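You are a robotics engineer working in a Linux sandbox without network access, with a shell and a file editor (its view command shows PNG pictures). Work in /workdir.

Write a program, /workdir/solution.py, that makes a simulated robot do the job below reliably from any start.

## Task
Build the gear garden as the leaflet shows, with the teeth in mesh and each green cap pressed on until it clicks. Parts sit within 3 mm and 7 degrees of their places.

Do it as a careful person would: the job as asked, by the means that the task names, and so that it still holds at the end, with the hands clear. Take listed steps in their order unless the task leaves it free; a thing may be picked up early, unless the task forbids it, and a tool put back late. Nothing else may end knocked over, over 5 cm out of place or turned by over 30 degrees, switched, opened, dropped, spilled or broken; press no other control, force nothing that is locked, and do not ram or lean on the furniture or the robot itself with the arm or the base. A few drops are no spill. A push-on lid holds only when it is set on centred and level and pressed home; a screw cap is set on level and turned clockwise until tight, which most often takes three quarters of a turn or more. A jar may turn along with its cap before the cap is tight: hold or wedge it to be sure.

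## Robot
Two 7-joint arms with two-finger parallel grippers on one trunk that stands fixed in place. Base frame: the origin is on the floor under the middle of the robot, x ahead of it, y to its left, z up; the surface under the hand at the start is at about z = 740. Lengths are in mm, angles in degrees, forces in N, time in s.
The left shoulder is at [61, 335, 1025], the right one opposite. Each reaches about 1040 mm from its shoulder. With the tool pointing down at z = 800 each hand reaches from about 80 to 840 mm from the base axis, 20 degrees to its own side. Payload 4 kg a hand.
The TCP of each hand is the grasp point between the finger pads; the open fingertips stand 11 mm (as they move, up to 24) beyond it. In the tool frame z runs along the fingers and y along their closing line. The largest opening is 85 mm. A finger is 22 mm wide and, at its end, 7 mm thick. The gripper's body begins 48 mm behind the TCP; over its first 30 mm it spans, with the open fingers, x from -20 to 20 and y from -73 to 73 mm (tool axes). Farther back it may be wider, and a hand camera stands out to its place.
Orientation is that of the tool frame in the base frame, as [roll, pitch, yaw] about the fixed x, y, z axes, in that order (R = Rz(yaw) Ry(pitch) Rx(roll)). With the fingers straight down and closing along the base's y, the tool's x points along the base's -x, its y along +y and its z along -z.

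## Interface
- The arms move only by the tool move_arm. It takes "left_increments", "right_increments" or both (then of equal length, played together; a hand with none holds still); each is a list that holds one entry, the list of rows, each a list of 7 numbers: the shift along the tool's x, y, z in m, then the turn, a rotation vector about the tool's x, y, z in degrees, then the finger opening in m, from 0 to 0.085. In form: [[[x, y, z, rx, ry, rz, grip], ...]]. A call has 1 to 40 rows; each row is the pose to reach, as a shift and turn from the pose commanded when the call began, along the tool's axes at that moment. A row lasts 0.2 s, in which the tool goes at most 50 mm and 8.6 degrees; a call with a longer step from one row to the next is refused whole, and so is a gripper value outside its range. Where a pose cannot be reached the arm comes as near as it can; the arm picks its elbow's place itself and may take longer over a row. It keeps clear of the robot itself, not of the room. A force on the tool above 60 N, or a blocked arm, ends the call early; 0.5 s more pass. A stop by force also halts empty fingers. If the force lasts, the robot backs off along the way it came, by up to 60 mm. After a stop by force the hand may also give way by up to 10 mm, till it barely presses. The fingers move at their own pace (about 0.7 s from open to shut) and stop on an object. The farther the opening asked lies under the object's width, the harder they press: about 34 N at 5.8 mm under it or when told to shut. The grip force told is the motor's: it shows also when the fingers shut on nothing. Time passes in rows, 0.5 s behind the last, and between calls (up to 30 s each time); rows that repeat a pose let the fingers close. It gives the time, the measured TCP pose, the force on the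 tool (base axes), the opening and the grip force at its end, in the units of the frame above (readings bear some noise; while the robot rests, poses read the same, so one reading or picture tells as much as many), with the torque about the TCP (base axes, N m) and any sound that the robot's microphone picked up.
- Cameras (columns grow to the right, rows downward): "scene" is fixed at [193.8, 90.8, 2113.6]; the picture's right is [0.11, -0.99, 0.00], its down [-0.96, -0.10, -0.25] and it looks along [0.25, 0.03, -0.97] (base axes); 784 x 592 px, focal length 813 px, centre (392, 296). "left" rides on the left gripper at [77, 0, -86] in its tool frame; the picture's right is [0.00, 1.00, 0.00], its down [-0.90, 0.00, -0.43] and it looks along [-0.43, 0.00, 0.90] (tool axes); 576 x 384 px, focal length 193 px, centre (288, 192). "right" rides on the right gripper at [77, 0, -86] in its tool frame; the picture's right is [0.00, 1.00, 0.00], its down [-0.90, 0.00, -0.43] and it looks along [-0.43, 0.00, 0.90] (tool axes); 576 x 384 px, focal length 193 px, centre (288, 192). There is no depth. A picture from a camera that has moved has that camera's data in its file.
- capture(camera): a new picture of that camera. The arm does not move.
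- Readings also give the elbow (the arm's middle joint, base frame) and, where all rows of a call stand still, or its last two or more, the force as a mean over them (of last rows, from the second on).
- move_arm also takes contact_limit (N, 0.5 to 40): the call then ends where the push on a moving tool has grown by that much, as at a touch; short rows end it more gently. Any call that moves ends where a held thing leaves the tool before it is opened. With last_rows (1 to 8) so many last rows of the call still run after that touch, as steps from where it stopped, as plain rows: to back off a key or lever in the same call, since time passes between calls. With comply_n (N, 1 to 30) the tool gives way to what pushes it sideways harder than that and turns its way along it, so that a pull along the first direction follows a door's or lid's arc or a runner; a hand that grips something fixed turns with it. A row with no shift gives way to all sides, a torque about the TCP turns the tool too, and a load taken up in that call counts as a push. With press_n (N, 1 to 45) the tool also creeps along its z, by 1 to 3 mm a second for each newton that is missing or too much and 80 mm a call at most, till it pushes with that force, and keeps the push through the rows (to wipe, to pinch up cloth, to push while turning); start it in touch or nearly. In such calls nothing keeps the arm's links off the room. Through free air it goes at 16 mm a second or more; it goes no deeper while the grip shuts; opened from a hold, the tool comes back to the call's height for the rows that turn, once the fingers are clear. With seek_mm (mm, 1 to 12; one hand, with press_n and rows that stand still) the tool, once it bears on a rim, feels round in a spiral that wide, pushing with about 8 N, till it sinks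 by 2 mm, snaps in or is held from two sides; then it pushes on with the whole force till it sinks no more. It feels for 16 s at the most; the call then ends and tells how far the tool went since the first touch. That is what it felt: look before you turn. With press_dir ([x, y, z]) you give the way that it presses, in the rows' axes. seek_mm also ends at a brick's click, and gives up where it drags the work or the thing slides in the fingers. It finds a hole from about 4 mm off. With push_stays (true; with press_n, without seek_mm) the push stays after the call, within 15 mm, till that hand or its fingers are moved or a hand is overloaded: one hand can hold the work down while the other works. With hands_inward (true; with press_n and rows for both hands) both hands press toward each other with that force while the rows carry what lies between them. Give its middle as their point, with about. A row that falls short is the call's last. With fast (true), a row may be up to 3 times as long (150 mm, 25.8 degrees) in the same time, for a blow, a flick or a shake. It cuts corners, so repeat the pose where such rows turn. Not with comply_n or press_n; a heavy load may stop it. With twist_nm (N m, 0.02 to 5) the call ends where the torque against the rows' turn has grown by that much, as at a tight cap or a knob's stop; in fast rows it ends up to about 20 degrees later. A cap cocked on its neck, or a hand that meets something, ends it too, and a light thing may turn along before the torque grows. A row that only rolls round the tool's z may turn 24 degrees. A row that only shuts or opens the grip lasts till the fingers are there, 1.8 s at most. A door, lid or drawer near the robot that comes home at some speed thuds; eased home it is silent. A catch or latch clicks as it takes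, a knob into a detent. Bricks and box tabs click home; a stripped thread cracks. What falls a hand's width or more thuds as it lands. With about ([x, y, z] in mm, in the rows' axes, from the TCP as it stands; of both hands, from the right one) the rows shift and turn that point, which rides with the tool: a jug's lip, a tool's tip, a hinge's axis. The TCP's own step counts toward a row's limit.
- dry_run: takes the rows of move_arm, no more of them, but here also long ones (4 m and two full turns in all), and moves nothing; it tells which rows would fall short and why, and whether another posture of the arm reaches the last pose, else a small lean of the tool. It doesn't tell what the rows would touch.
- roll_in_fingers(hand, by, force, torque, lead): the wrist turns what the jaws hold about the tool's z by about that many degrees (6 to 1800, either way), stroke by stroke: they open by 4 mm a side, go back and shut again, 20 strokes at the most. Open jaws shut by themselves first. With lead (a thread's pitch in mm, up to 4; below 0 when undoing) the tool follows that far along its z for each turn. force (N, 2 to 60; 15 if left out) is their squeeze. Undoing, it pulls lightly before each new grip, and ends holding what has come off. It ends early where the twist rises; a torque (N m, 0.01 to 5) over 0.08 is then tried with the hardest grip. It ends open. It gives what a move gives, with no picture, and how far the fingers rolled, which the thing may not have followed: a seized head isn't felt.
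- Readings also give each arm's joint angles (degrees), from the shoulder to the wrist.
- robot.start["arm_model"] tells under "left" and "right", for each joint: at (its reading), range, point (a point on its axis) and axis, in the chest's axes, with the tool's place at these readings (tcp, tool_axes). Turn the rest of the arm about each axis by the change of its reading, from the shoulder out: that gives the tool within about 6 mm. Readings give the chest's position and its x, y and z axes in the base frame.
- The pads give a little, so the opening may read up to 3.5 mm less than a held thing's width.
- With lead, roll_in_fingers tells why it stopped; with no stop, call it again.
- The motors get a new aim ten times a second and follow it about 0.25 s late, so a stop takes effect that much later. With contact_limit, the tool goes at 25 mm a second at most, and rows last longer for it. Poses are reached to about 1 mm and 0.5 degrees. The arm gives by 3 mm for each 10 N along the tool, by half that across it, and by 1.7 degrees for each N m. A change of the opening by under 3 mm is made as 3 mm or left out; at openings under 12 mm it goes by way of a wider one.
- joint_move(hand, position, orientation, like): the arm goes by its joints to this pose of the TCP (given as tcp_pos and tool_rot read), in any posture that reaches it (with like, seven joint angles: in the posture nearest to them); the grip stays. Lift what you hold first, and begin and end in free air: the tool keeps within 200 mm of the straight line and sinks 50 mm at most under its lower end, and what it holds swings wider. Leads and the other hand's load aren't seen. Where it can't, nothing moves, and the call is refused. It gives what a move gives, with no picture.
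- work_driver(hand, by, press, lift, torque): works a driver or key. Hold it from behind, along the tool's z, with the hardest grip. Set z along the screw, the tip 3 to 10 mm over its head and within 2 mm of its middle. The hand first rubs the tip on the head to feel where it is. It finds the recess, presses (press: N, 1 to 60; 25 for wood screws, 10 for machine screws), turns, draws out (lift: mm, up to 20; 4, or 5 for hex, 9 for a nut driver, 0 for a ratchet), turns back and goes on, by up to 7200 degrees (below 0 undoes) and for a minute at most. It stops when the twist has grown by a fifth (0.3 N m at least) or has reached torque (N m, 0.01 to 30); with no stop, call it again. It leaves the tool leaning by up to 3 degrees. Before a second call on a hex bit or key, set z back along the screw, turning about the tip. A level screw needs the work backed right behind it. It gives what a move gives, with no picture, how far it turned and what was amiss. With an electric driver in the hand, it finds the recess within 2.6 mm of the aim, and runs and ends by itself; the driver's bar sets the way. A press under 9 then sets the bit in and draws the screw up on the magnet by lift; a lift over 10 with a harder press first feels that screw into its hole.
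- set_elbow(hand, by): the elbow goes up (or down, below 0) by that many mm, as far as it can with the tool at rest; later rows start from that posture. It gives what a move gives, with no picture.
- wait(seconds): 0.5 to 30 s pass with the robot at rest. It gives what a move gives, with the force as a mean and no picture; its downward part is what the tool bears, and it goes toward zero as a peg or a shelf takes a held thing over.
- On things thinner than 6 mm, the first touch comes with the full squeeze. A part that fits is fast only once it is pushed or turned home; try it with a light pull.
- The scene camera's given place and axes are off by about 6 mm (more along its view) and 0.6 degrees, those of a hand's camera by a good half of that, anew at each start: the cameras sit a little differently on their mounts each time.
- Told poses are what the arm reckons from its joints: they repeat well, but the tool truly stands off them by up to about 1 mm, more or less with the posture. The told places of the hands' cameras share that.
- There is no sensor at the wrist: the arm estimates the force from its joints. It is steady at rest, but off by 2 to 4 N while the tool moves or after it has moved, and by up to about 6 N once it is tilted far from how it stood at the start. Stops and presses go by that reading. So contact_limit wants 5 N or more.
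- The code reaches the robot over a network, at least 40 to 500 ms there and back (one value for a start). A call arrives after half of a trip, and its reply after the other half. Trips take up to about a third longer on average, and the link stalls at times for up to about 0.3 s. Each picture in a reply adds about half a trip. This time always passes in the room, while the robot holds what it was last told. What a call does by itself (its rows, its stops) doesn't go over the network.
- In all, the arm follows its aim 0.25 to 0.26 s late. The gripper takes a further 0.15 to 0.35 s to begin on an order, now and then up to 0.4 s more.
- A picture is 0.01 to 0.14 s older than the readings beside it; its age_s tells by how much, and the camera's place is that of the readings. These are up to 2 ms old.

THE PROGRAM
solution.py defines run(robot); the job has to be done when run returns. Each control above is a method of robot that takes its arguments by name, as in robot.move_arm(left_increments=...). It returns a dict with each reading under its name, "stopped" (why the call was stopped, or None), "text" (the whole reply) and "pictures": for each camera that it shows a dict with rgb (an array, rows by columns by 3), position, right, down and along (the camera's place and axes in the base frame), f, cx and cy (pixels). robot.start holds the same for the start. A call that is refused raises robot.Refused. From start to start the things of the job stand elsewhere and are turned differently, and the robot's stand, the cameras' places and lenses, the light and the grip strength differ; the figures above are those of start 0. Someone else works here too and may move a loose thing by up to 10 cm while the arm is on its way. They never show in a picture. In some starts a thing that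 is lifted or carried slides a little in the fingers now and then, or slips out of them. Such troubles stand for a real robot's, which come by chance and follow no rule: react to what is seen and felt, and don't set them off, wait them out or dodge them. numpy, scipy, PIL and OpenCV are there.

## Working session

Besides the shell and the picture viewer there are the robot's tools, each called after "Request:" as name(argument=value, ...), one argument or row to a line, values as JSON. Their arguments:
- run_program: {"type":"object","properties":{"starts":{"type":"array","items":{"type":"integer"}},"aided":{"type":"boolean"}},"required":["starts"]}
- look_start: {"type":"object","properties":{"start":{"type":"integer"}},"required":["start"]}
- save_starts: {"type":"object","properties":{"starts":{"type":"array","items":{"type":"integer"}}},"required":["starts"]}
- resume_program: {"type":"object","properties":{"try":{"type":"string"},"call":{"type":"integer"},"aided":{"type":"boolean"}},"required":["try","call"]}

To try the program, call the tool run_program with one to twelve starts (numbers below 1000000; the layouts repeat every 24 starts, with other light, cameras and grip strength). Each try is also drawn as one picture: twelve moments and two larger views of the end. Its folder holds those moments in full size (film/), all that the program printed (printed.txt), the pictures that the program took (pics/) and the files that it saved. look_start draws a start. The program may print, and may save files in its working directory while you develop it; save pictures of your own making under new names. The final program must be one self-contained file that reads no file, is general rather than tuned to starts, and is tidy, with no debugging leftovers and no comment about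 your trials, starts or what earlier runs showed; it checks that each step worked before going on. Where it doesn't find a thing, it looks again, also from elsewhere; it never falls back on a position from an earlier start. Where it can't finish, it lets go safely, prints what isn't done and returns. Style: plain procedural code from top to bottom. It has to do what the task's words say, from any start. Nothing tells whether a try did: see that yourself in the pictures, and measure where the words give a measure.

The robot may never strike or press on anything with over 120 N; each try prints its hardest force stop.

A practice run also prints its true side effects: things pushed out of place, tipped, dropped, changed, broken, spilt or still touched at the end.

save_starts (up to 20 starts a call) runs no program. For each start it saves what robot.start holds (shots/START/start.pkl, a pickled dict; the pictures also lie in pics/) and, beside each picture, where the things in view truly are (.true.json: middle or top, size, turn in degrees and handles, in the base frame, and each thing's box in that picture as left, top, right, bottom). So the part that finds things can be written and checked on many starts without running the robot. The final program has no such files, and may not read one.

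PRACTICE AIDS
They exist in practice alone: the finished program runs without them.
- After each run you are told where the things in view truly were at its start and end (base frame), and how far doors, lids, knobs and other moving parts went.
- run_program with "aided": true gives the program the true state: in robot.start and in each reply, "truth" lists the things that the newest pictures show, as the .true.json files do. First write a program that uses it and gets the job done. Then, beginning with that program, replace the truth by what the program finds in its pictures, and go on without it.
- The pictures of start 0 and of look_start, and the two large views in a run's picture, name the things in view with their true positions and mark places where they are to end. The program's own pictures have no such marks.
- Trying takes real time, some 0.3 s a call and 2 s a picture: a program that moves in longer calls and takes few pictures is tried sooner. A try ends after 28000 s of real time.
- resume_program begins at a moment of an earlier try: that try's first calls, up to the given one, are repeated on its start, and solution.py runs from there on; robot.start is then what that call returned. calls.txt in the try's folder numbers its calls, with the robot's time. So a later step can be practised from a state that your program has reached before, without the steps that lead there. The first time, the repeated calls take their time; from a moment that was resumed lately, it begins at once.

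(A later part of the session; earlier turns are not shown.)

```bash
cd /workdir && cat src/c_camera.py src/d_board.py
```

```text
# ---------------------------------------------------------------- cameras

def place_camera(view, mount):
    position, axes = view["tool"]
    view["at"] = position + axes @ (CAMERA_AT + mount[:3])
    view["axes"] = axes @ CAMERA_AXES @ turn(mount[3:])
    return view


def make_view(hand, picture, tool, gap):
    view = dict(hand=hand, rgb=np.asarray(picture["rgb"], np.uint8), f=float(picture["f"]), tool=tool, gap=gap,
                centre=np.array([picture["cx"] - 0.5, picture["cy"] - 0.5]))
    return place_camera(view, state[hand]["mount"])


def take_view(hand):
    picture = state["robot"].capture(camera=hand)["pictures"][hand]
    return make_view(hand, picture, measured(hand), gap_of(hand))


def project(view, points):
    q = (points - view["at"]) @ view["axes"]
    return q[..., :2] / np.maximum(q[..., 2:], 1.0) * view["f"] + view["centre"]


def on_plane(view, pixels, z):
    """Where the rays through these pixels meet the level z."""
    flat = (np.asarray(pixels, float) - view["centre"]) / view["f"]
    rays = np.concatenate([flat, np.ones(flat.shape[:-1] + (1,))], -1) @ view["axes"].T
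    return view["at"] + rays * ((z - view["at"][2]) / np.minimum(rays[..., 2:], -1e-3))


def sample(image, pixels):
    """The image at any array of pixel positions."""
    flat = np.asarray(pixels, np.float32).reshape(-1, 2)
    count = len(flat)
    flat = np.concatenate([flat, np.zeros((-count % 512, 2), np.float32)]).reshape(-1, 512, 2)
    values = cv2.remap(image, flat, None, cv2.INTER_LINEAR, borderMode=cv2.BORDER_REPLICATE)
    return values.reshape((-1,) + image.shape[2:])[:count].reshape(pixels.shape[:-1] + image.shape[2:])


def in_sight(view, points):
    """Which points are inside the picture and not hidden by the hand's own fingers."""
    pixels = project(view, points)
    inside = np.all((pixels > 3) & (pixels < np.array(view["rgb"].shape[1::-1]) - 4), -1)
    position, axes = view["tool"]
    eye = (view["at"] - position) @ axes
    ray = (points - view["at"]) @ axes
    tip, half = tip_depth(view["gap"]), view["gap"] / 2
    with np.errstate(divide="ignore", invalid="ignore"):
        share = (14 - eye[0]) / ray[..., 0]
        hidden = (share > 0) & (share < 1) & (eye[2] + share * ray[..., 2] < tip - 37)
        for side in (-1, 1):
            near = (np.array([-12, side * (half - 0.6), tip - 40]) - eye) / ray
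            far = (np.array([12.5, side * (half + 9), tip + 1.2]) - eye) / ray
            enter = np.minimum(near, far).max(-1)
            hidden |= (enter < np.maximum(near, far).min(-1)) & (enter > 0) & (enter < 1)
    return inside & ~hidden & ((points - view["at"]) @ view["axes"][:, 2] > 20)


def smooth(view):
    if "smooth" not in view:
        view["smooth"] = cv2.GaussianBlur(view["rgb"].astype(np.float32), (0, 0), 0.6)
    return view["smooth"]


def grid_points(low, high, z, pitch):
    x, y = np.meshgrid(np.arange(low[0], high[0], pitch), np.arange(low[1], high[1], pitch), indexing="ij")
    return np.stack([x, y, np.full(x.shape, float(z))], -1)


def camera_pose(target, camera_side, lean, height, ahead=0.0):
    """The tool pose that has the camera that high over a target, which lies `ahead` towards the fingers."""
    axes = tool_axes(camera_side, lean)
    return np.asarray(target, float) + height * UP + ahead * level(camera_side) - axes @ CAMERA_AT, axes


# ---------------------------------------------------------------- board and calibration

def board_outlines(view, z):
    """Poses that the board may have, judged by the strip of grass along its long side."""
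    points = grid_points((250, -450), (950, 750), z, 2.0)
    r, g, b = np.moveaxis(sample(smooth(view), project(view, points)) + 1, -1, 0)
    for greenness in (1.2, 1.1, 1.35):
        grass = in_sight(view, points) & (g > greenness * np.maximum(r, b))
        labels, count = ndimage.label(cv2.morphologyEx(grass.astype(np.uint8), cv2.MORPH_OPEN, np.ones((5, 5))))
        for label in range(1, count + 1):
            middle, size, angle = cv2.minAreaRect(points[labels == label][:, :2].astype(np.float32))
            if abs(max(size) - GRASS_LENGTH) < 20 and min(size) < 50:
                for extra in (0, 180):
                    axes = turn(UP * (angle + extra + (0 if size[0] < size[1] else 90)))
                    yield np.array([*middle, z]) + (BOARD_SIZE[0] / 2 - 4 - min(size) / 2) * axes[:, 0], axes


def board_from_holes(numbers, places):
    """The level pose of the board that puts these holes at these places."""
    model, places = HOLES[numbers], np.asarray(places)
    a, b = model - model.mean(0), places[:, :2] - places[:, :2].mean(0)
    axes = turn(UP * heading([np.sum(a * b), np.sum(a[:, 0] * b[:, 1] - a[:, 1] * b[:, 0])]))
    return places.mean(0) - axes @ [*model.mean(0), 0], axes


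def find_board(view, z):
    for board in board_outlines(view, z):
        found = holes_in(view, board, 12)
        if len(found) >= 4:
            return board_from_holes(list(found), on_plane(view, list(found.values()), z))
    return None


def holes_in(view, board, search):
    pixels = [find_hole(view, place, -board[1][:, 0], search) for place in hole_places(board)]
    return {number: pixel for number, pixel in enumerate(pixels) if pixel is not None}


def hole_places(board):
    return board[0] + np.c_[HOLES, np.zeros(len(HOLES))] @ board[1].T


def find_hole(view, place, stem, search):
    """The pixel of a hole's middle near the given place, or None. Its stem leaves it along `stem`."""
    blue = smooth(view)[..., 2].copy()
    grain = np.linalg.norm(place - view["at"]) / view["f"]
    spokes = np.array([level(a) for a in heading(stem) + np.linspace(45, 315, 25)])
    radii = np.arange(1.0, HOLE_RADIUS + 1.5 + 2.2 * grain, 0.1)
    shifts = grid_points((-search, -search), (search + 0.1, search + 0.1), 0, 1.0).reshape(-1, 1, 3)
    inner = sample(blue, project(view, place + shifts + 2 * spokes[::2])).max(1)
    outer = sample(blue, project(view, place + shifts + radii[-5] * spokes[::2])).min(1)
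    middle = place + shifts[np.argmax((outer - inner) / (outer + 20)), 0]
    basis = np.c_[spokes[:, :2], np.ones(len(spokes))]
    for _ in range(3):
        profile = sample(blue, project(view, middle + spokes[:, None] * radii[:, None]))
        dark, light = profile[:, :5].mean(1), profile[:, -8:].mean(1)
        if np.min(light - dark) < 15:
            return None
        radius = radii[0] + 0.1 * np.clip((light[:, None] - profile) / (light - dark)[:, None], -0.2, 1.2).sum(1)
        circle = np.linalg.lstsq(basis, radius, rcond=None)[0]
        middle = middle + [circle[0], circle[1], 0]
    is_round = np.std(radius - basis @ circle) < 0.1 + 0.2 * grain and abs(circle[2] - HOLE_RADIUS) < 0.4 + 0.5 * grain
    return project(view, middle) if is_round and in_sight(view, middle + 8 * spokes).all() else None


def pad_edges(views, mount):
    """Points on the open fingers' outline, where the pictures show them and the direction across each edge."""
    edges = np.concatenate([PAD_EDGES, PAD_EDGES * [1, -1, 1]])
    along = np.repeat(edges[:, 1] - edges[:, 0], 6, 0)
    points = np.repeat(edges[:, 0], 6, 0) + along * np.tile(np.linspace(0, 1, 6), 6)[:, None]
    camera = place_camera(dict(views[0], tool=(np.zeros(3), np.eye(3))), mount)
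    backdrop = np.percentile([view["rgb"].mean(-1) for view in views], 75, axis=0).astype(np.float32)
    pixels = project(camera, points)
    across = unit(project(camera, points + unit(along)) - pixels)[:, ::-1] * [-1, 1]
    steps = np.arange(-4, 4.01, 0.1)
    profile = sample(cv2.GaussianBlur(backdrop, (0, 0), 0.6), pixels[:, None] + across[:, None] * steps[:, None])
    slope = np.abs(ndimage.gaussian_filter1d(profile, 4, order=1, axis=1))
    return camera, points, pixels + across * steps[slope.argmax(1)][:, None], across


def calibrate(hand, views, board):
    """Finds how the hand's camera sits on its mount, and the board as this arm sees it."""
    mount = np.zeros(6)
    for search, with_pads in ((12, False), (4, False), (3, True)):
        sights = [(view, holes_in(place_camera(view, mount), board, search)) for view in views]
        sights = [(view, list(found), np.array(list(found.values()))) for view, found in sights if found]
        if len(sights) < 5:
            return None
        camera, points, pixels, across = pad_edges(views, mount)

        def misfit(x):
            holes = hole_places((x[6:9], turn(UP * x[9])))
            errors = [(project(place_camera(view, x[:6]), holes[numbers]) - seen).ravel()
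                      for view, numbers, seen in sights]
            pads = np.sum((project(place_camera(camera, x[:6]), points) - pixels) * across, 1)
            return np.concatenate(errors + [with_pads * 1.5 * pads, x[:6] / [30, 30, 30, 4, 4, 4]])

        fit = least_squares(misfit, np.r_[mount, board[0], heading(board[1][:, 0])], loss="cauchy", f_scale=0.6)
        mount, board = fit.x[:6], (fit.x[6:9], turn(UP * fit.x[9]))
    if np.median(np.abs(fit.fun)) > 0.6:
        return None
    state[hand].update(mount=mount, board=board)
    for view in views:
        place_camera(view, mount)
    return board
```

```bash
cd /workdir && cat src/e_shapes.py src/f_fit.py
```

```text
# ---------------------------------------------------------------- shapes

def circle(radius, z, pitch):
    angles = np.linspace(0, 2 * np.pi, max(6, int(2 * np.pi * radius / pitch)), endpoint=False)
    return np.c_[radius * np.cos(angles), radius * np.sin(angles), np.full(len(angles), float(z))]


def spread(corners, pitch):
    """Evenly spaced points along a line through the corners, with the line's direction at each."""
    steps = np.diff(corners, axis=0)
    run = np.r_[0, np.cumsum(np.linalg.norm(steps, axis=1))]
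    count = max(1, round(run[-1] / pitch))
    at = (np.arange(count) + 0.5) * run[-1] / count
    index = np.searchsorted(run, at) - 1
    return corners[index] + unit(steps)[index] * (at - run[index])[:, None], unit(steps)[index]


@cache
def rim_corners(kind):
    """The closed, anticlockwise outline of a gear's or the daisy's top face."""
    count = TEETH[kind]
    if kind == "daisy":
        angles = np.radians(np.linspace(-74, 74, 9))
        tooth = np.c_[PETAL_AT + PETAL_RADIUS * np.cos(angles), PETAL_RADIUS * np.sin(angles), np.full(9, HEIGHT[kind])]
    else:
        radius, half = MODULE * count / 2 + TOOTH_FLANK[:, 0], TOOTH_FLANK[:, 1]
        flank = np.c_[np.sqrt(radius ** 2 - half ** 2), half, np.full(len(half), GEAR_BODY)]
        root = (radius[0] + 0.3) * level(180 / count) + GEAR_BODY * UP
        tooth = np.concatenate([flank * [1, -1, 1], flank[::-1], [root]])
    corners = np.concatenate([tooth @ turn(UP * 360 * i / count).T for i in range(count)])
    return np.concatenate([corners, corners[:1]])


@cache
def flat_edges(kind):
    """Points along the painted faces' edges, with the direction of each edge; the paint lies to its left."""
    bore = circle(BORE_RADIUS, HEIGHT[kind], 2.0)
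    points, along = spread(rim_corners(kind), 2.4)
    return np.concatenate([points, bore]), np.concatenate([along, unit(np.cross(bore, UP))])


@cache
def turned_edges(kind):
    """The places where a turned part can show an outline: along its sides and round its rims."""
    profile = PROFILE[kind]
    steps = np.diff(profile, axis=0)
    normals = unit(steps[:, ::-1] * [1, -1])
    sides, rims = [], []
    for i in range(len(steps)):
        if steps[i, 1] > 1.2:
            sides += [(*point, *normals[i]) for point in spread(profile[i:i + 2], 2.0)[0]]
        if i and steps[i - 1, 0] * steps[i, 1] > steps[i - 1, 1] * steps[i, 0]:
            for point in circle(*profile[i], 1.6):
                outward = unit(point * [1, 1, 0])
                rims.append([point, np.cross(UP, outward)] + [outward * n[0] + UP * n[1] for n in normals[i - 1:i + 1]])
    return np.array(sides), np.array(rims)


def inside_part(kind, points):
    radius, z = np.hypot(points[..., 0], points[..., 1]), points[..., 2]
    if kind in PROFILE:
        profile = PROFILE[kind]
        return radius < np.interp(z, profile[:, 1] + 1e-4 * np.arange(len(profile)), profile[:, 0]) - 0.05
    inside = (radius < HUB_RADIUS + 0.8) & (z > GEAR_BODY) & (z < HEIGHT[kind])
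    if kind == "red":
        inside |= (np.hypot(points[..., 0] - KNOB_AT, points[..., 1]) < KNOB_RADIUS + 0.8) & (z < KNOB_TOP)
    return inside


def outline(kind, pose, eye):
    """Points on a part's outline as seen from the eye, with the outward direction across the outline."""
    eye = (eye - pose[0]) @ pose[1]
    if kind in PROFILE:
        sides, rims = turned_edges(kind)
        facing = np.sum(rims[:, 2:] * (eye - rims[:, :1]), -1)
        rims = rims[facing[:, 0] * facing[:, 1] < 0]
        across = unit(np.cross(rims[:, 1], eye - rims[:, 0]))
        across *= np.sign(np.sum(across * (rims[:, 2] + rims[:, 3]), 1))[:, None]
        cosine = (sides[:, 0] + sides[:, 3] / sides[:, 2] * (sides[:, 1] - eye[2])) / (np.hypot(*eye[:2]) + 1e-6)
        sides, angle = np.tile(sides[abs(cosine) < 1], (2, 1)), np.arccos(cosine[abs(cosine) < 1])
        angle = np.arctan2(eye[1], eye[0]) + np.r_[angle, -angle]
        outward = np.c_[np.cos(angle), np.sin(angle), 0 * angle]
        points = np.concatenate([rims[:, 0], outward * sides[:, :1] + UP * sides[:, 1:2]])
        across = np.concatenate([across, outward * sides[:, 2:3] + UP * sides[:, 3:]])
        reach = np.arange(-45.0, 46.0, 2.0) * (kind == "axle")
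    else:
        points, along = flat_edges(kind)
        across = unit(np.cross(along, eye - points))
        reach = np.arange(1.0, 38.0, 3.0)
    rays = (points + 0.6 * across)[:, None] + unit(eye - points)[:, None] * reach[:, None]
    shown = ~inside_part(kind, rays).any(1)
    return pose[0] + points[shown] @ pose[1].T, across[shown] @ pose[1].T


@cache
def surface(kind):
    """Points all over a part."""
    if kind in PROFILE:
        return np.concatenate([circle(r, z, 0.9) for r, z in spread(PROFILE[kind], 0.9)[0]])
    rim = spread(rim_corners(kind), 0.9)[0]
    points = [rim * [share, share, 1] for share in np.arange(1.0, 0.3, -0.03)] + [rim * [1, 1, 0], rim * [1, 1, 0.5]]
    points += [circle(r, HEIGHT[kind], 0.9) for r in np.arange(HUB_RADIUS, BORE_RADIUS, -0.8)]
    points += [circle(HUB_RADIUS, z, 0.9) for z in np.arange(GEAR_BODY, HEIGHT[kind], 2.0)]
    if kind == "red":
        points += [circle(r, z, 0.9) + [KNOB_AT, 0, 0] for r in (1, 2.2, 3.4, KNOB_RADIUS)
                   for z in np.arange(KNOB_TOP, GEAR_BODY, -2.0)]
    return np.concatenate(points)


def centre_of(kind, pose):
    return pose[0] + pose[1][:, 2] * HEIGHT[kind] / 2


def pose_about(kind, centre, axes):
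    return centre - axes[:, 2] * HEIGHT[kind] / 2, axes


def tilt_of(pose):
    return angle_between(pose[1][:, 2], UP)


# ---------------------------------------------------------------- what stands on the table

def map_cells(points):
    cells = np.rint(points[..., :2] - MAP_CORNER).astype(int)
    return np.clip(cells[..., 0], 0, MAP_SIZE[0] - 1), np.clip(cells[..., 1], 0, MAP_SIZE[1] - 1)


def height_map(without=(), with_parts=True):
    """The height of everything that is known, at a pitch of 1 mm."""
    heights = np.full(MAP_SIZE, state["table"], np.float32)
    for corners, top in sorted(state["blocks"], key=lambda block: block[1]):
        cv2.fillConvexPoly(heights, np.rint(corners[:, 1::-1] - MAP_CORNER[::-1]).astype(np.int32), float(top))
    for part in state["parts"] if with_parts else ():
        if not any(part is other for other in without):
            points = part["pose"][0] + surface(part["kind"]) @ part["pose"][1].T
            np.maximum.at(heights, map_cells(points), points[:, 2].astype(np.float32))
    return heights


def in_the_open(points, eye, heights):
    """Which points have nothing that is known between them and the eye."""
    rays = points[:, None] + unit(eye - points)[:, None] * np.arange(1.5, 80.0, 2.5)[:, None]
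    return np.all(rays[..., 2] > heights[map_cells(rays)] - 1.5, 1)


# ---------------------------------------------------------------- fitting a shape to pictures

def paint_image(view, kind):
    """The picture as an image in which this kind of part stands out; for turned parts it keeps three channels."""
    if kind not in view:
        paint = np.array(PAINT[kind], float)
        tint = unit(paint - paint.mean())
        if kind in PROFILE:
            weights = (np.eye(3) + (2.5 if kind == "cap" else 1.0) * np.outer(tint, tint)) / 1.5
        else:
            weights = np.array([0.5, 0, 0.5]) if kind == "daisy" else 1.5 * tint
        view[kind] = smooth(view) @ weights.astype(np.float32)
    return view[kind]


def edge_offsets(view, kind, pose, search, heights):
    """For each visible outline point: where it is, the way across, how far off the picture's edge lies, how clear."""
    points, across = outline(kind, pose, view["at"])
    grain = np.linalg.norm(pose[0] - view["at"]) / view["f"]
    shown = in_sight(view, points + 1.2 * grain * across)
    if heights is not None:
        shown &= in_the_open(points + 0.8 * across, view["at"], heights)
    points, across = points[shown], across[shown]
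    if len(points) < 8:
        return None
    steps = np.arange(-search - 1.0, search + 1.01, 0.25)
    along = np.cross(across, unit(view["at"] - points))
    lines = points[:, None] + across[:, None] * (grain * steps)[:, None]
    image = paint_image(view, kind)
    left, right = (sample(image, project(view, lines + side * grain * along[:, None])) for side in (-0.6, 0.6))
    profile = (left + right) / 2
    slope, skew = profile[:, :-6] - profile[:, 6:], 1.25 * (left - right)[:, 3:-3]
    if kind in PROFILE:
        slope, skew = np.linalg.norm(slope, axis=-1), np.linalg.norm(skew, axis=-1)
    light = sample(smooth(view), project(view, points)).max(-1, keepdims=True) + 30
    contrast = np.maximum(slope - 1.2 * abs(skew), 0) / light
    clearness = contrast / (contrast + 0.04)
    is_peak = (slope[:, 1:-1] >= slope[:, :-2]) & (slope[:, 1:-1] > slope[:, 2:])
    merit = is_peak * (clearness * contrast ** 0.25)[:, 1:-1] * np.exp(-(steps[4:-4] / search) ** 2)
    rows, best = np.arange(len(points)), merit.argmax(1) + 1
    before, at, after = (slope[rows, best + i] for i in (-1, 0, 1))
    offset = steps[best + 3] + 0.125 * np.clip((after - before) / np.maximum(2 * at - before - after, 1e-6), -1, 1)
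    return points, across, offset * grain, clearness[rows, best] * (merit.max(1) > 0), grain


def fit_pose(kind, pose, views, heights, searches=(3.0, 2.0, 1.5, 1.25), leeway=(8, 8, 8, 15, 15, 15), frame=None):
    """Moves a part's outline onto the edges in the pictures. Gives the pose and how well the pictures bear it out.

    The leeway tells how far it may shift along and turn about the frame's axes."""
    frame = np.eye(3) if frame is None else frame
    stiffness = np.diag(1 / np.square(leeway))
    moved, support = np.zeros(6), 0.0
    for search in searches:
        found = [edge_offsets(view, kind, pose, search, heights) for view in views]
        found = [edges for edges in found if edges is not None]
        if not found:
            return pose, 0.0
        points, across, offset, clearness = (np.concatenate([edges[i] for edges in found]) for i in range(4))
        grain = np.concatenate([np.full(len(edges[0]), edges[4]) for edges in found])
        centre = centre_of(kind, pose)
        slopes = np.c_[across @ frame, np.radians(np.cross(points - centre, across) @ frame)]
        step = np.zeros(6)
        for width in (0.7, 0.45, 0.3):
            error = (offset - slopes @ step) / grain
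            weight = clearness / (1 + (error / (width * search)) ** 2) ** 2 / grain ** 2
            step = np.linalg.solve(slopes.T * weight @ slopes + stiffness, slopes.T * weight @ offset - stiffness @ moved)
        moved += step
        pose = pose_about(kind, centre + frame @ step[:3], turn(frame @ step[3:]) @ pose[1])
        support = float(np.mean(clearness * np.exp(-((offset - slopes @ step) / grain / 0.9) ** 2)))
    return pose, support
```

```bash
cd /workdir && cat src/g_find.py dev/t17.py dev/common.py
```

```text
# ---------------------------------------------------------------- finding things

def tint_of(colours):
    logs = np.log(np.asarray(colours, np.float32) + 8)
    return logs[..., :2] - logs[..., 1:]


def painted(view, kind):
    """Which pixels are nearer to this paint than to any other; the daisy and the mat differ in brightness only."""
    if "paints" not in view:
        tint = tint_of(cv2.GaussianBlur(smooth(view), (0, 0), 0.8))
        names = [name for name in PAINT if name != "daisy"]
        view["paints"] = names, np.argmin([np.square(tint - tint_of(PAINT[name])).sum(-1) for name in names], 0).astype(np.uint8)
    names, nearest = view["paints"]
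    if kind not in ("daisy", "mat"):
        return nearest == names.index(kind)
    bright = smooth(view).min(-1)
    if kind == "mat":
        return (nearest == names.index("mat")) & (bright < 150)
    darkest = cv2.erode(cv2.blur(bright, (9, 9)), np.ones((51, 51)))
    return (nearest == names.index("mat")) & (bright > np.minimum(2.2 * darkest + 20, 160))


def share_seen_as(views, kind, points):
    """For each point, the share of the nearby views that show this paint there; -1 where none shows the point."""
    votes, count = np.zeros(points.shape[:-1]), np.zeros(points.shape[:-1])
    for view in views:
        near = np.linalg.norm((points - view["at"])[..., :2], axis=-1) < view["at"][2] - state["table"] + 10
        weight = in_sight(view, points[near])
        votes[near] += weight * sample(painted(view, kind).astype(np.float32), project(view, points[near]))
        count[near] += weight
    return np.where(count > 0, votes / np.maximum(count, 1), -1)


def patches(mask, points, closing, opening):
    """The corners of a rectangle round each patch of the mask that is wider than the opening (in cells)."""
    mask = cv2.morphologyEx(mask.astype(np.uint8), cv2.MORPH_CLOSE, np.ones((closing, closing)))
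    labels, count = ndimage.label(cv2.morphologyEx(mask, cv2.MORPH_OPEN, np.ones((opening, opening))))
    cells = sorted((points[labels == label][:, :2].astype(np.float32) for label in range(1, count + 1)), key=len)
    return [cv2.boxPoints(cv2.minAreaRect(patch)).astype(float) for patch in cells[::-1]]


def find_blocks(views):
    """Finds the big things that the hands have to keep off: the mat, the board, the rack and the leaflet."""
    table, board = state["table"], state["board"]
    corners = np.array([[1, 1, 0], [1, -1, 0], [-1, -1, 0], [-1, 1, 0]]) * [*BOARD_SIZE, 0] / 2
    blocks = [((board[0] + corners @ board[1].T)[:, :2], board[0][2])]
    points = grid_points(board[0][:2] - [350, 600], board[0][:2] + [420, 600], table + MAT_HEIGHT, 2.0)
    beside_board = np.any(np.abs((points - board[0]) @ board[1])[..., :2] > np.array(BOARD_SIZE) / 2 + 6, -1)
    dark = share_seen_as(views, "mat", points)
    mats = patches(ndimage.binary_fill_holes(dark > 0.5) | ~beside_board, points, 27, 41)[:1]
    blocks += [(corners, table + MAT_HEIGHT) for corners in mats]
    on_mat = np.zeros(points.shape[:2], np.uint8)
    for corners in mats:
        cv2.fillConvexPoly(on_mat, np.rint((corners - points[0, 0, :2])[:, ::-1] / 2).astype(np.int32), 1)
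    wood = share_seen_as(views, "axle", points + RACK_HEIGHT * UP)
    racks = patches((wood > 0.9) & beside_board & (cv2.erode(on_mat, np.ones((5, 5))) > 0), points, 1, 7)
    blocks += [(corners, table + MAT_HEIGHT + RACK_HEIGHT) for corners in racks
               if np.linalg.norm(corners - np.roll(corners, 1, 0), axis=1).min() > 50]
    paper = (share_seen_as(views, "daisy", points) > 0.55) & (points[..., 0] > board[0][0] + BOARD_SIZE[0] / 2 + 20)
    for corners in patches(paper & (share_seen_as(views, "axle", points) < 0.5), points, 3, 3):
        if np.linalg.norm(corners - np.roll(corners, 1, 0), axis=1).max() > 200:
            behind = cv2.convexHull(np.concatenate([corners, corners + [200, 0]]).astype(np.float32))
            blocks.append((behind[:, 0].astype(float), table + LEAFLET_HEIGHT))
    state["blocks"] = blocks


def slopes_of(view, kind):
    """The direction of the sharp edge at each pixel, as long as the edge is clear (up to one)."""
    if ("slopes", kind) not in view:
        image = paint_image(view, kind)
        image = cv2.GaussianBlur(image, (0, 0), 0.7) - (kind in PROFILE) * cv2.GaussianBlur(image, (0, 0), 3.5)
        slopes = np.stack([cv2.Sobel(image, -1, 1, 0), cv2.Sobel(image, -1, 0, 1)], -1) / 8
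        if kind in PROFILE:
            strongest = np.square(slopes).sum(-1).argmax(-1)
            slopes = 1.6 * np.take_along_axis(slopes, strongest[..., None, None], 2)[:, :, 0]
        slopes /= smooth(view).max(-1, keepdims=True) + 30
        view["slopes", kind] = slopes / (np.linalg.norm(slopes, axis=-1, keepdims=True) + 0.025)
    return view["slopes", kind]


def hint_image(view, kind):
    """How much each pixel's surroundings look like a part of this kind: its paint or, for wood, its corners."""
    grain = (view["at"][2] - state["table"]) / view["f"]
    size = 4.2 if kind in PROFILE else 11.0
    hint = cv2.GaussianBlur(painted(view, kind).astype(np.float32), (0, 0), size / grain)
    if kind in ("axle", "daisy"):
        x, y = np.moveaxis(slopes_of(view, kind), -1, 0) * (hint > 0.25)
        xx, xy, yy = (cv2.GaussianBlur(v, (0, 0), 1.6 * size / grain) for v in (x * x, x * y, y * y))
        hint = 4.5 * ((xx + yy) / 2 - np.hypot((xx - yy) / 2, xy))
    return hint


def seeds(views, kind, low, high):
    """Places where the pictures agree on a hint of such a part, the likeliest first."""
    points = grid_points(low, high, 0, 3.0) + UP * (state["table"] + np.array([10.0, 22.0, 38.0]))[:, None, None, None]
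    total, count = np.zeros(points.shape[:-1]), np.zeros(points.shape[:-1])
    for view in views:
        near = np.linalg.norm((points - view["at"])[..., :2], axis=-1) < view["at"][2] - state["table"]
        weight = in_sight(view, points[near]) / np.linalg.norm(points[near] - view["at"], axis=-1) ** 2
        total[near] += weight * np.log(sample(hint_image(view, kind), project(view, points[near])) + 0.03)
        count[near] += weight
    hint = np.where(count > 0, np.exp(total / np.maximum(count, 1e-12)), 0).max(0)
    peaks = (hint > 0.3) & (hint == ndimage.maximum_filter(hint, 7))
    return points[1][peaks][np.argsort(-hint[peaks])]


@cache
def resting_ways(kind):
    """Axes that a loose part may have, each with the height of its middle over the point that it rests on."""
    if kind in PROFILE:
        tilts, step = ((65, 82, 100, 117), 8) if kind == "axle" else ((90,), 15)
        ways = [np.eye(3)] + [turn([180, 0, 0])] * (kind == "cap")
        ways += [turn(UP * yaw) @ turn([0, tilt, 0]) for tilt in tilts for yaw in range(0, 360, step)]
    else:
        leans = [np.zeros(3)] + [tilt * level(yaw) for tilt in (15, 30) for yaw in range(0, 360, 45)]
        ways = [turn(lean) @ turn(UP * 360 * phase / 5 / TEETH[kind]) for lean in leans for phase in range(5)]
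    return [(axes, -np.min((surface(kind) - UP * HEIGHT[kind] / 2) @ axes[2])) for axes in ways]


def likely_poses(kind, place, views, ground, taken):
    """Tries all ways of resting at all spots near the place, and gives the best few poses."""
    spots = grid_points(place[:2] - 18, place[:2] + 18.1, 0, 1.6 if kind in PROFILE else 2.0).reshape(-1, 3)
    levels = np.unique(ground[map_cells(grid_points(place[:2] - 36, place[:2] + 37, 0, 4.0))])
    trials, centres_at = [], {}
    for axes, rest in resting_ways(kind):
        lifts = [0.0] if axes[2, 2] < 0.99 or kind == "cap" else [0.0, -PEG_LENGTH] if kind == "axle" else [0.0, 6.0, 12.0]
        heights = tuple(round(z + rest + lift) for z in levels for lift in lifts if -1 < z + lift - state["table"] < 60)
        if heights not in centres_at:
            centres = (spots + UP * np.array(heights)[:, None, None]).reshape(-1, 3)
            for view in views if kind in PROFILE else ():
                paint = cv2.dilate(painted(view, kind).astype(np.uint8), np.ones((3, 3) if kind == "axle" else (11, 11)))
                centres = centres[(sample(paint, project(view, centres)) > 0) | ~in_sight(view, centres)] if len(centres) else centres
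            for other in taken:
                centres = centres[np.linalg.norm(centres - other, axis=1) > 11]
            centres_at[heights] = centres, [np.rint(project(view, centres)).astype(np.int32) for view in views]
        centres, centre_pixels = centres_at[heights]
        if len(centres) == 0:
            continue
        middle = centres.mean(0)
        total, count = np.zeros(len(centres)), 0
        for view, shifts in zip(views, centre_pixels):
            points, across = (values[::2] for values in outline(kind, pose_about(kind, middle, axes), view["at"]))
            shown = in_sight(view, points)
            pixels = project(view, points[shown])
            normals = unit(project(view, points[shown] + across[shown]) - pixels) @ [-1, 1j]
            slopes = slopes_of(view, kind).view(np.complex64)
            stride = [1, slopes.shape[1]]
            cells = (shifts @ stride)[:, None] + np.rint(pixels - project(view, middle)).astype(int) @ stride
            match = (slopes.take(cells, mode="clip") * normals.astype(np.complex64)).real
            total += np.square(match if kind in PROFILE else np.maximum(match, 0)).sum(1)
            count += len(pixels)
        trials.append((total.max() / (count + 10), pose_about(kind, centres[total.argmax()], axes)))
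    chosen = []
    for _, pose in sorted(trials, key=lambda trial: -trial[0]):
        if len(chosen) < 6 and all(angle_between(pose[1][:, 2], other[1][:, 2]) > 20 or
                                   np.linalg.norm(pose[0] - other[0]) > 8 for other in chosen):
            chosen.append(pose)
    return chosen


def best_views(views, place, count=4):
    """The nearest views of a place, if possible all from one hand."""
    ring = place + circle(20, 0, 16)
    ranked = sorted(((np.linalg.norm(view["at"] - place) * (3 - 2 * in_sight(view, ring).mean()), i)
                     for i, view in enumerate(views) if in_sight(view, ring).mean() > 0.5))
    ranked = sorted((far + 70 * (views[i]["hand"] != views[ranked[0][1]]["hand"]), i) for far, i in ranked)
    return [views[i] for _, i in ranked[:count]]


def knob_forward(pose, views):
    """The red gear's pose, turned by whole teeth so that the knob stands on its x axis."""
    turns = [pose[1] @ turn(UP * 360 * i / TEETH["red"]) for i in range(TEETH["red"])]
    knobs = np.array([pose[0] + np.array([[KNOB_AT, 0, z] for z in np.arange(GEAR_BODY + 4, KNOB_TOP, 3.0)]) @ axes.T
                      for axes in turns])
    votes = sum((sample(painted(view, "axle").astype(np.float32), project(view, knobs)) - 0.5) * in_sight(view, knobs)
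                for view in views)
    return pose[0], turns[votes.sum(1).argmax()]


def paint_share(kind, pose, views, heights):
    """How much of what should be the part's paint has that colour in the pictures."""
    points = np.array([[0.0, 0.0, z] for z in np.arange(4.0, HEIGHT[kind] - 2, 3.0)])
    if kind not in PROFILE:
        points = rim_corners(kind)[:-1:3] * [0.62, 0.62, 1]
    points = pose[0] + points @ pose[1].T
    votes = [sample(painted(view, kind).astype(np.float32), project(view, points))[
        in_sight(view, points) & in_the_open(points, view["at"], heights)] for view in views]
    votes = np.concatenate(votes)
    return float(votes.mean()) if len(votes) else 0.0


def refine(kind, pose, views, heights):
    """Fits a pose freely, then stands it exactly on end or lays it level if that is how it seems to rest."""
    pose, support = fit_pose(kind, pose, views, heights)
    for tilt in dict(axle=(0,), cap=(0, 90, 180)).get(kind, (0,)):
        if abs(tilt_of(pose) - tilt) < dict(axle=5, cap=14).get(kind, 3):
            axis = turn(UP * heading(pose[1][:, 2])) @ turn([0, tilt, 0]) @ UP
            axes = turn(swing(pose[1][:, 2], axis)) @ pose[1]
            pose, support = fit_pose(kind, pose_about(kind, centre_of(kind, pose), axes), views, heights,
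                                     (1.5, 1.25), (3, 3, 3, 1e-3, 1e-3, 10))
    return knob_forward(pose, views) if kind == "red" else pose, support


def part_near(kind, place, views, ground, heights, taken):
    """The best fit of such a part near a place, with its support."""
    views = best_views(views, place)
    fits = [refine(kind, pose, views, heights) for pose in likely_poses(kind, place, views[:3], ground, taken)] if views else []
    best = (0.0, None)
    for pose, support in fits:
        points = pose[0] + surface(kind)[::7] @ pose[1].T
        sunk = np.mean(points[:, 2] < heights[map_cells(points)] - 4)
        if sunk < 0.3 and all(np.linalg.norm(centre_of(kind, pose) - other) > 9 for other in taken):
            best = max(best, (support * min(1.0, 0.4 + paint_share(kind, pose, views, heights)), pose), key=lambda fit: fit[0])
    return best


from common import *
ims=[]
for s in datasets():
    d=prepared(s); V=d['survey']; find_blocks(V+d['over']); print('start',s); y=state['board'][0][1]; G=height_map(with_parts=False)
    T=truth_of(s)
    for k in list(GEAR_ON_HOLE)+['daisy','cap','axle']:
        t0=time.time(); S=seeds(V,k,(300,y-520),(850,y+520)); H=height_map(); out=[]
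        S=[p for p in S if H[map_cells(p)]<800 and not any(np.linalg.norm((p-q['pose'][0])[:2])<2.5*TEETH.get(q['kind'],2)+2 for q in state['parts'])]
        for p in S:
            sup,pose=part_near(k,p,V,G,H,[])
            if pose is None: out.append('-'); continue
            c=centre_of(k,pose); e=[(np.linalg.norm(c-centre_of(k,truth_pose(t))),t['tilt']) for t in T if kind_of(t)==k]; e,tt=min(e)
            out.append('%.2f%s'%(sup,'*(%.0f,%d/%d)'%(e,tilt_of(pose),tt) if e<12 else '(%d,%d,%d t%d)'%(*c,tilt_of(pose)) if sup>.35 else ''))
            if k!='axle' and sup>.45: state['parts'].append(dict(kind=k,pose=pose))
        print(' ',k,'%.1fs'%(time.time()-t0),' '.join(out))
import sys,pickle,types,glob,json,time,os
_src=''.join(open(f).read() for f in sorted(glob.glob('/workdir/src/*.py')))
open('/workdir/dev/full.py','w').write(_src)
from full import *
np.set_printoptions(precision=2,suppress=True,linewidth=220)
def datasets():
    out={}
    for f in sorted(glob.glob('/workdir/runs/*/data.pkl')): out[int(f.split('start')[1].split('/')[0])]=f
    return out
def open_data(f):
    d=pickle.load(open(f,'rb')); begin(types.SimpleNamespace(start=d['start']))
    for k in ('over','cal','survey'): d[k]=[make_view(v['hand'],v['pic'],v['tool'],v['gap']) for v in d[k]]
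    return d
def truth_of(s):
    T={}
    for c in ('scene','left','right'):
        for t in json.load(open(f'/workdir/shots/{s%24}/pics/000_{c}.true.json'))['things']: T[(t['name'],tuple(t['centre']))]=t
    return list(T.values())
def save(ims,cols,f='/workdir/dev/m.png'):
    ims=[np.clip(i,0,255).astype(np.uint8) for i in ims]
    H=max(i.shape[0] for i in ims);W=max(i.shape[1] for i in ims)
    ims=[cv2.copyMakeBorder(i if i.ndim==3 else np.dstack([i]*3),0,H-i.shape[0],0,W-i.shape[1],0) for i in ims]
    while len(ims)%cols: ims.append(ims[0]*0)
    cv2.imwrite(f,np.vstack([np.hstack(ims[i:i+cols]) for i in range(0,len(ims),cols)])[...,::-1])

def prepared(s):
    f=datasets()[s]; d=open_data(f); c=f.replace('data.pkl','cal.pkl')
    if os.path.exists(c):
        for h,(m,b) in pickle.load(open(c,'rb')).items(): state[h].update(mount=m,board=b)
    else:
        b=find_board(d['over'][0],771.)
        for h in HANDS: calibrate(h,[v for v in d['cal']+d['survey'] if v['hand']==h],b)
        pickle.dump({h:(state[h]['mount'],state[h]['board']) for h in HANDS},open(c,'wb'))
    for k in ('over','cal','survey'):
        for v in d[k]: place_camera(v,state[v['hand']]['mount'])
    state['board']=state['left']['board']; state['table']=state['board'][0][2]-31
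    return d


def kind_of(t): return {'wooden axle':'axle','axle cap':'cap','daisy disc':'daisy'}.get(t['name'],t['name'].split()[0])
def truth_pose(t):
    k=kind_of(t); R=turn(UP*t['yaw'])
    c=np.array(t['centre'],float)
    if k=='red': c[2]-=9
    return pose_about(k,c,R)
def crop(v,p,half=22,k=6,pose=None,kind=None,heights=None):
    d=unit(p-v['at']); u=unit(np.cross(d,UP+[.01,0,0])); w=np.cross(d,u); a=(np.arange(int(2*half*k))+.5)/k-half
    px=project(v,p+a[None,:,None]*u+a[:,None,None]*w).astype(np.float32)
    im=cv2.remap(v['rgb'],px[...,0],px[...,1],cv2.INTER_CUBIC)
    if pose is not None:
        e=edge_offsets(v,kind,pose,1.25,heights)
        if e is not None:
            for q,c in zip(e[0],e[3]):
                r=q-v['at']; q=v['at']+r*np.dot(p-v['at'],d)/np.dot(r,d)-p
                cv2.circle(im,(int((q@u+half)*k),int((q@w+half)*k)),1,(0,255,255) if c>.4 else (255,0,255),-1)
    return im
```

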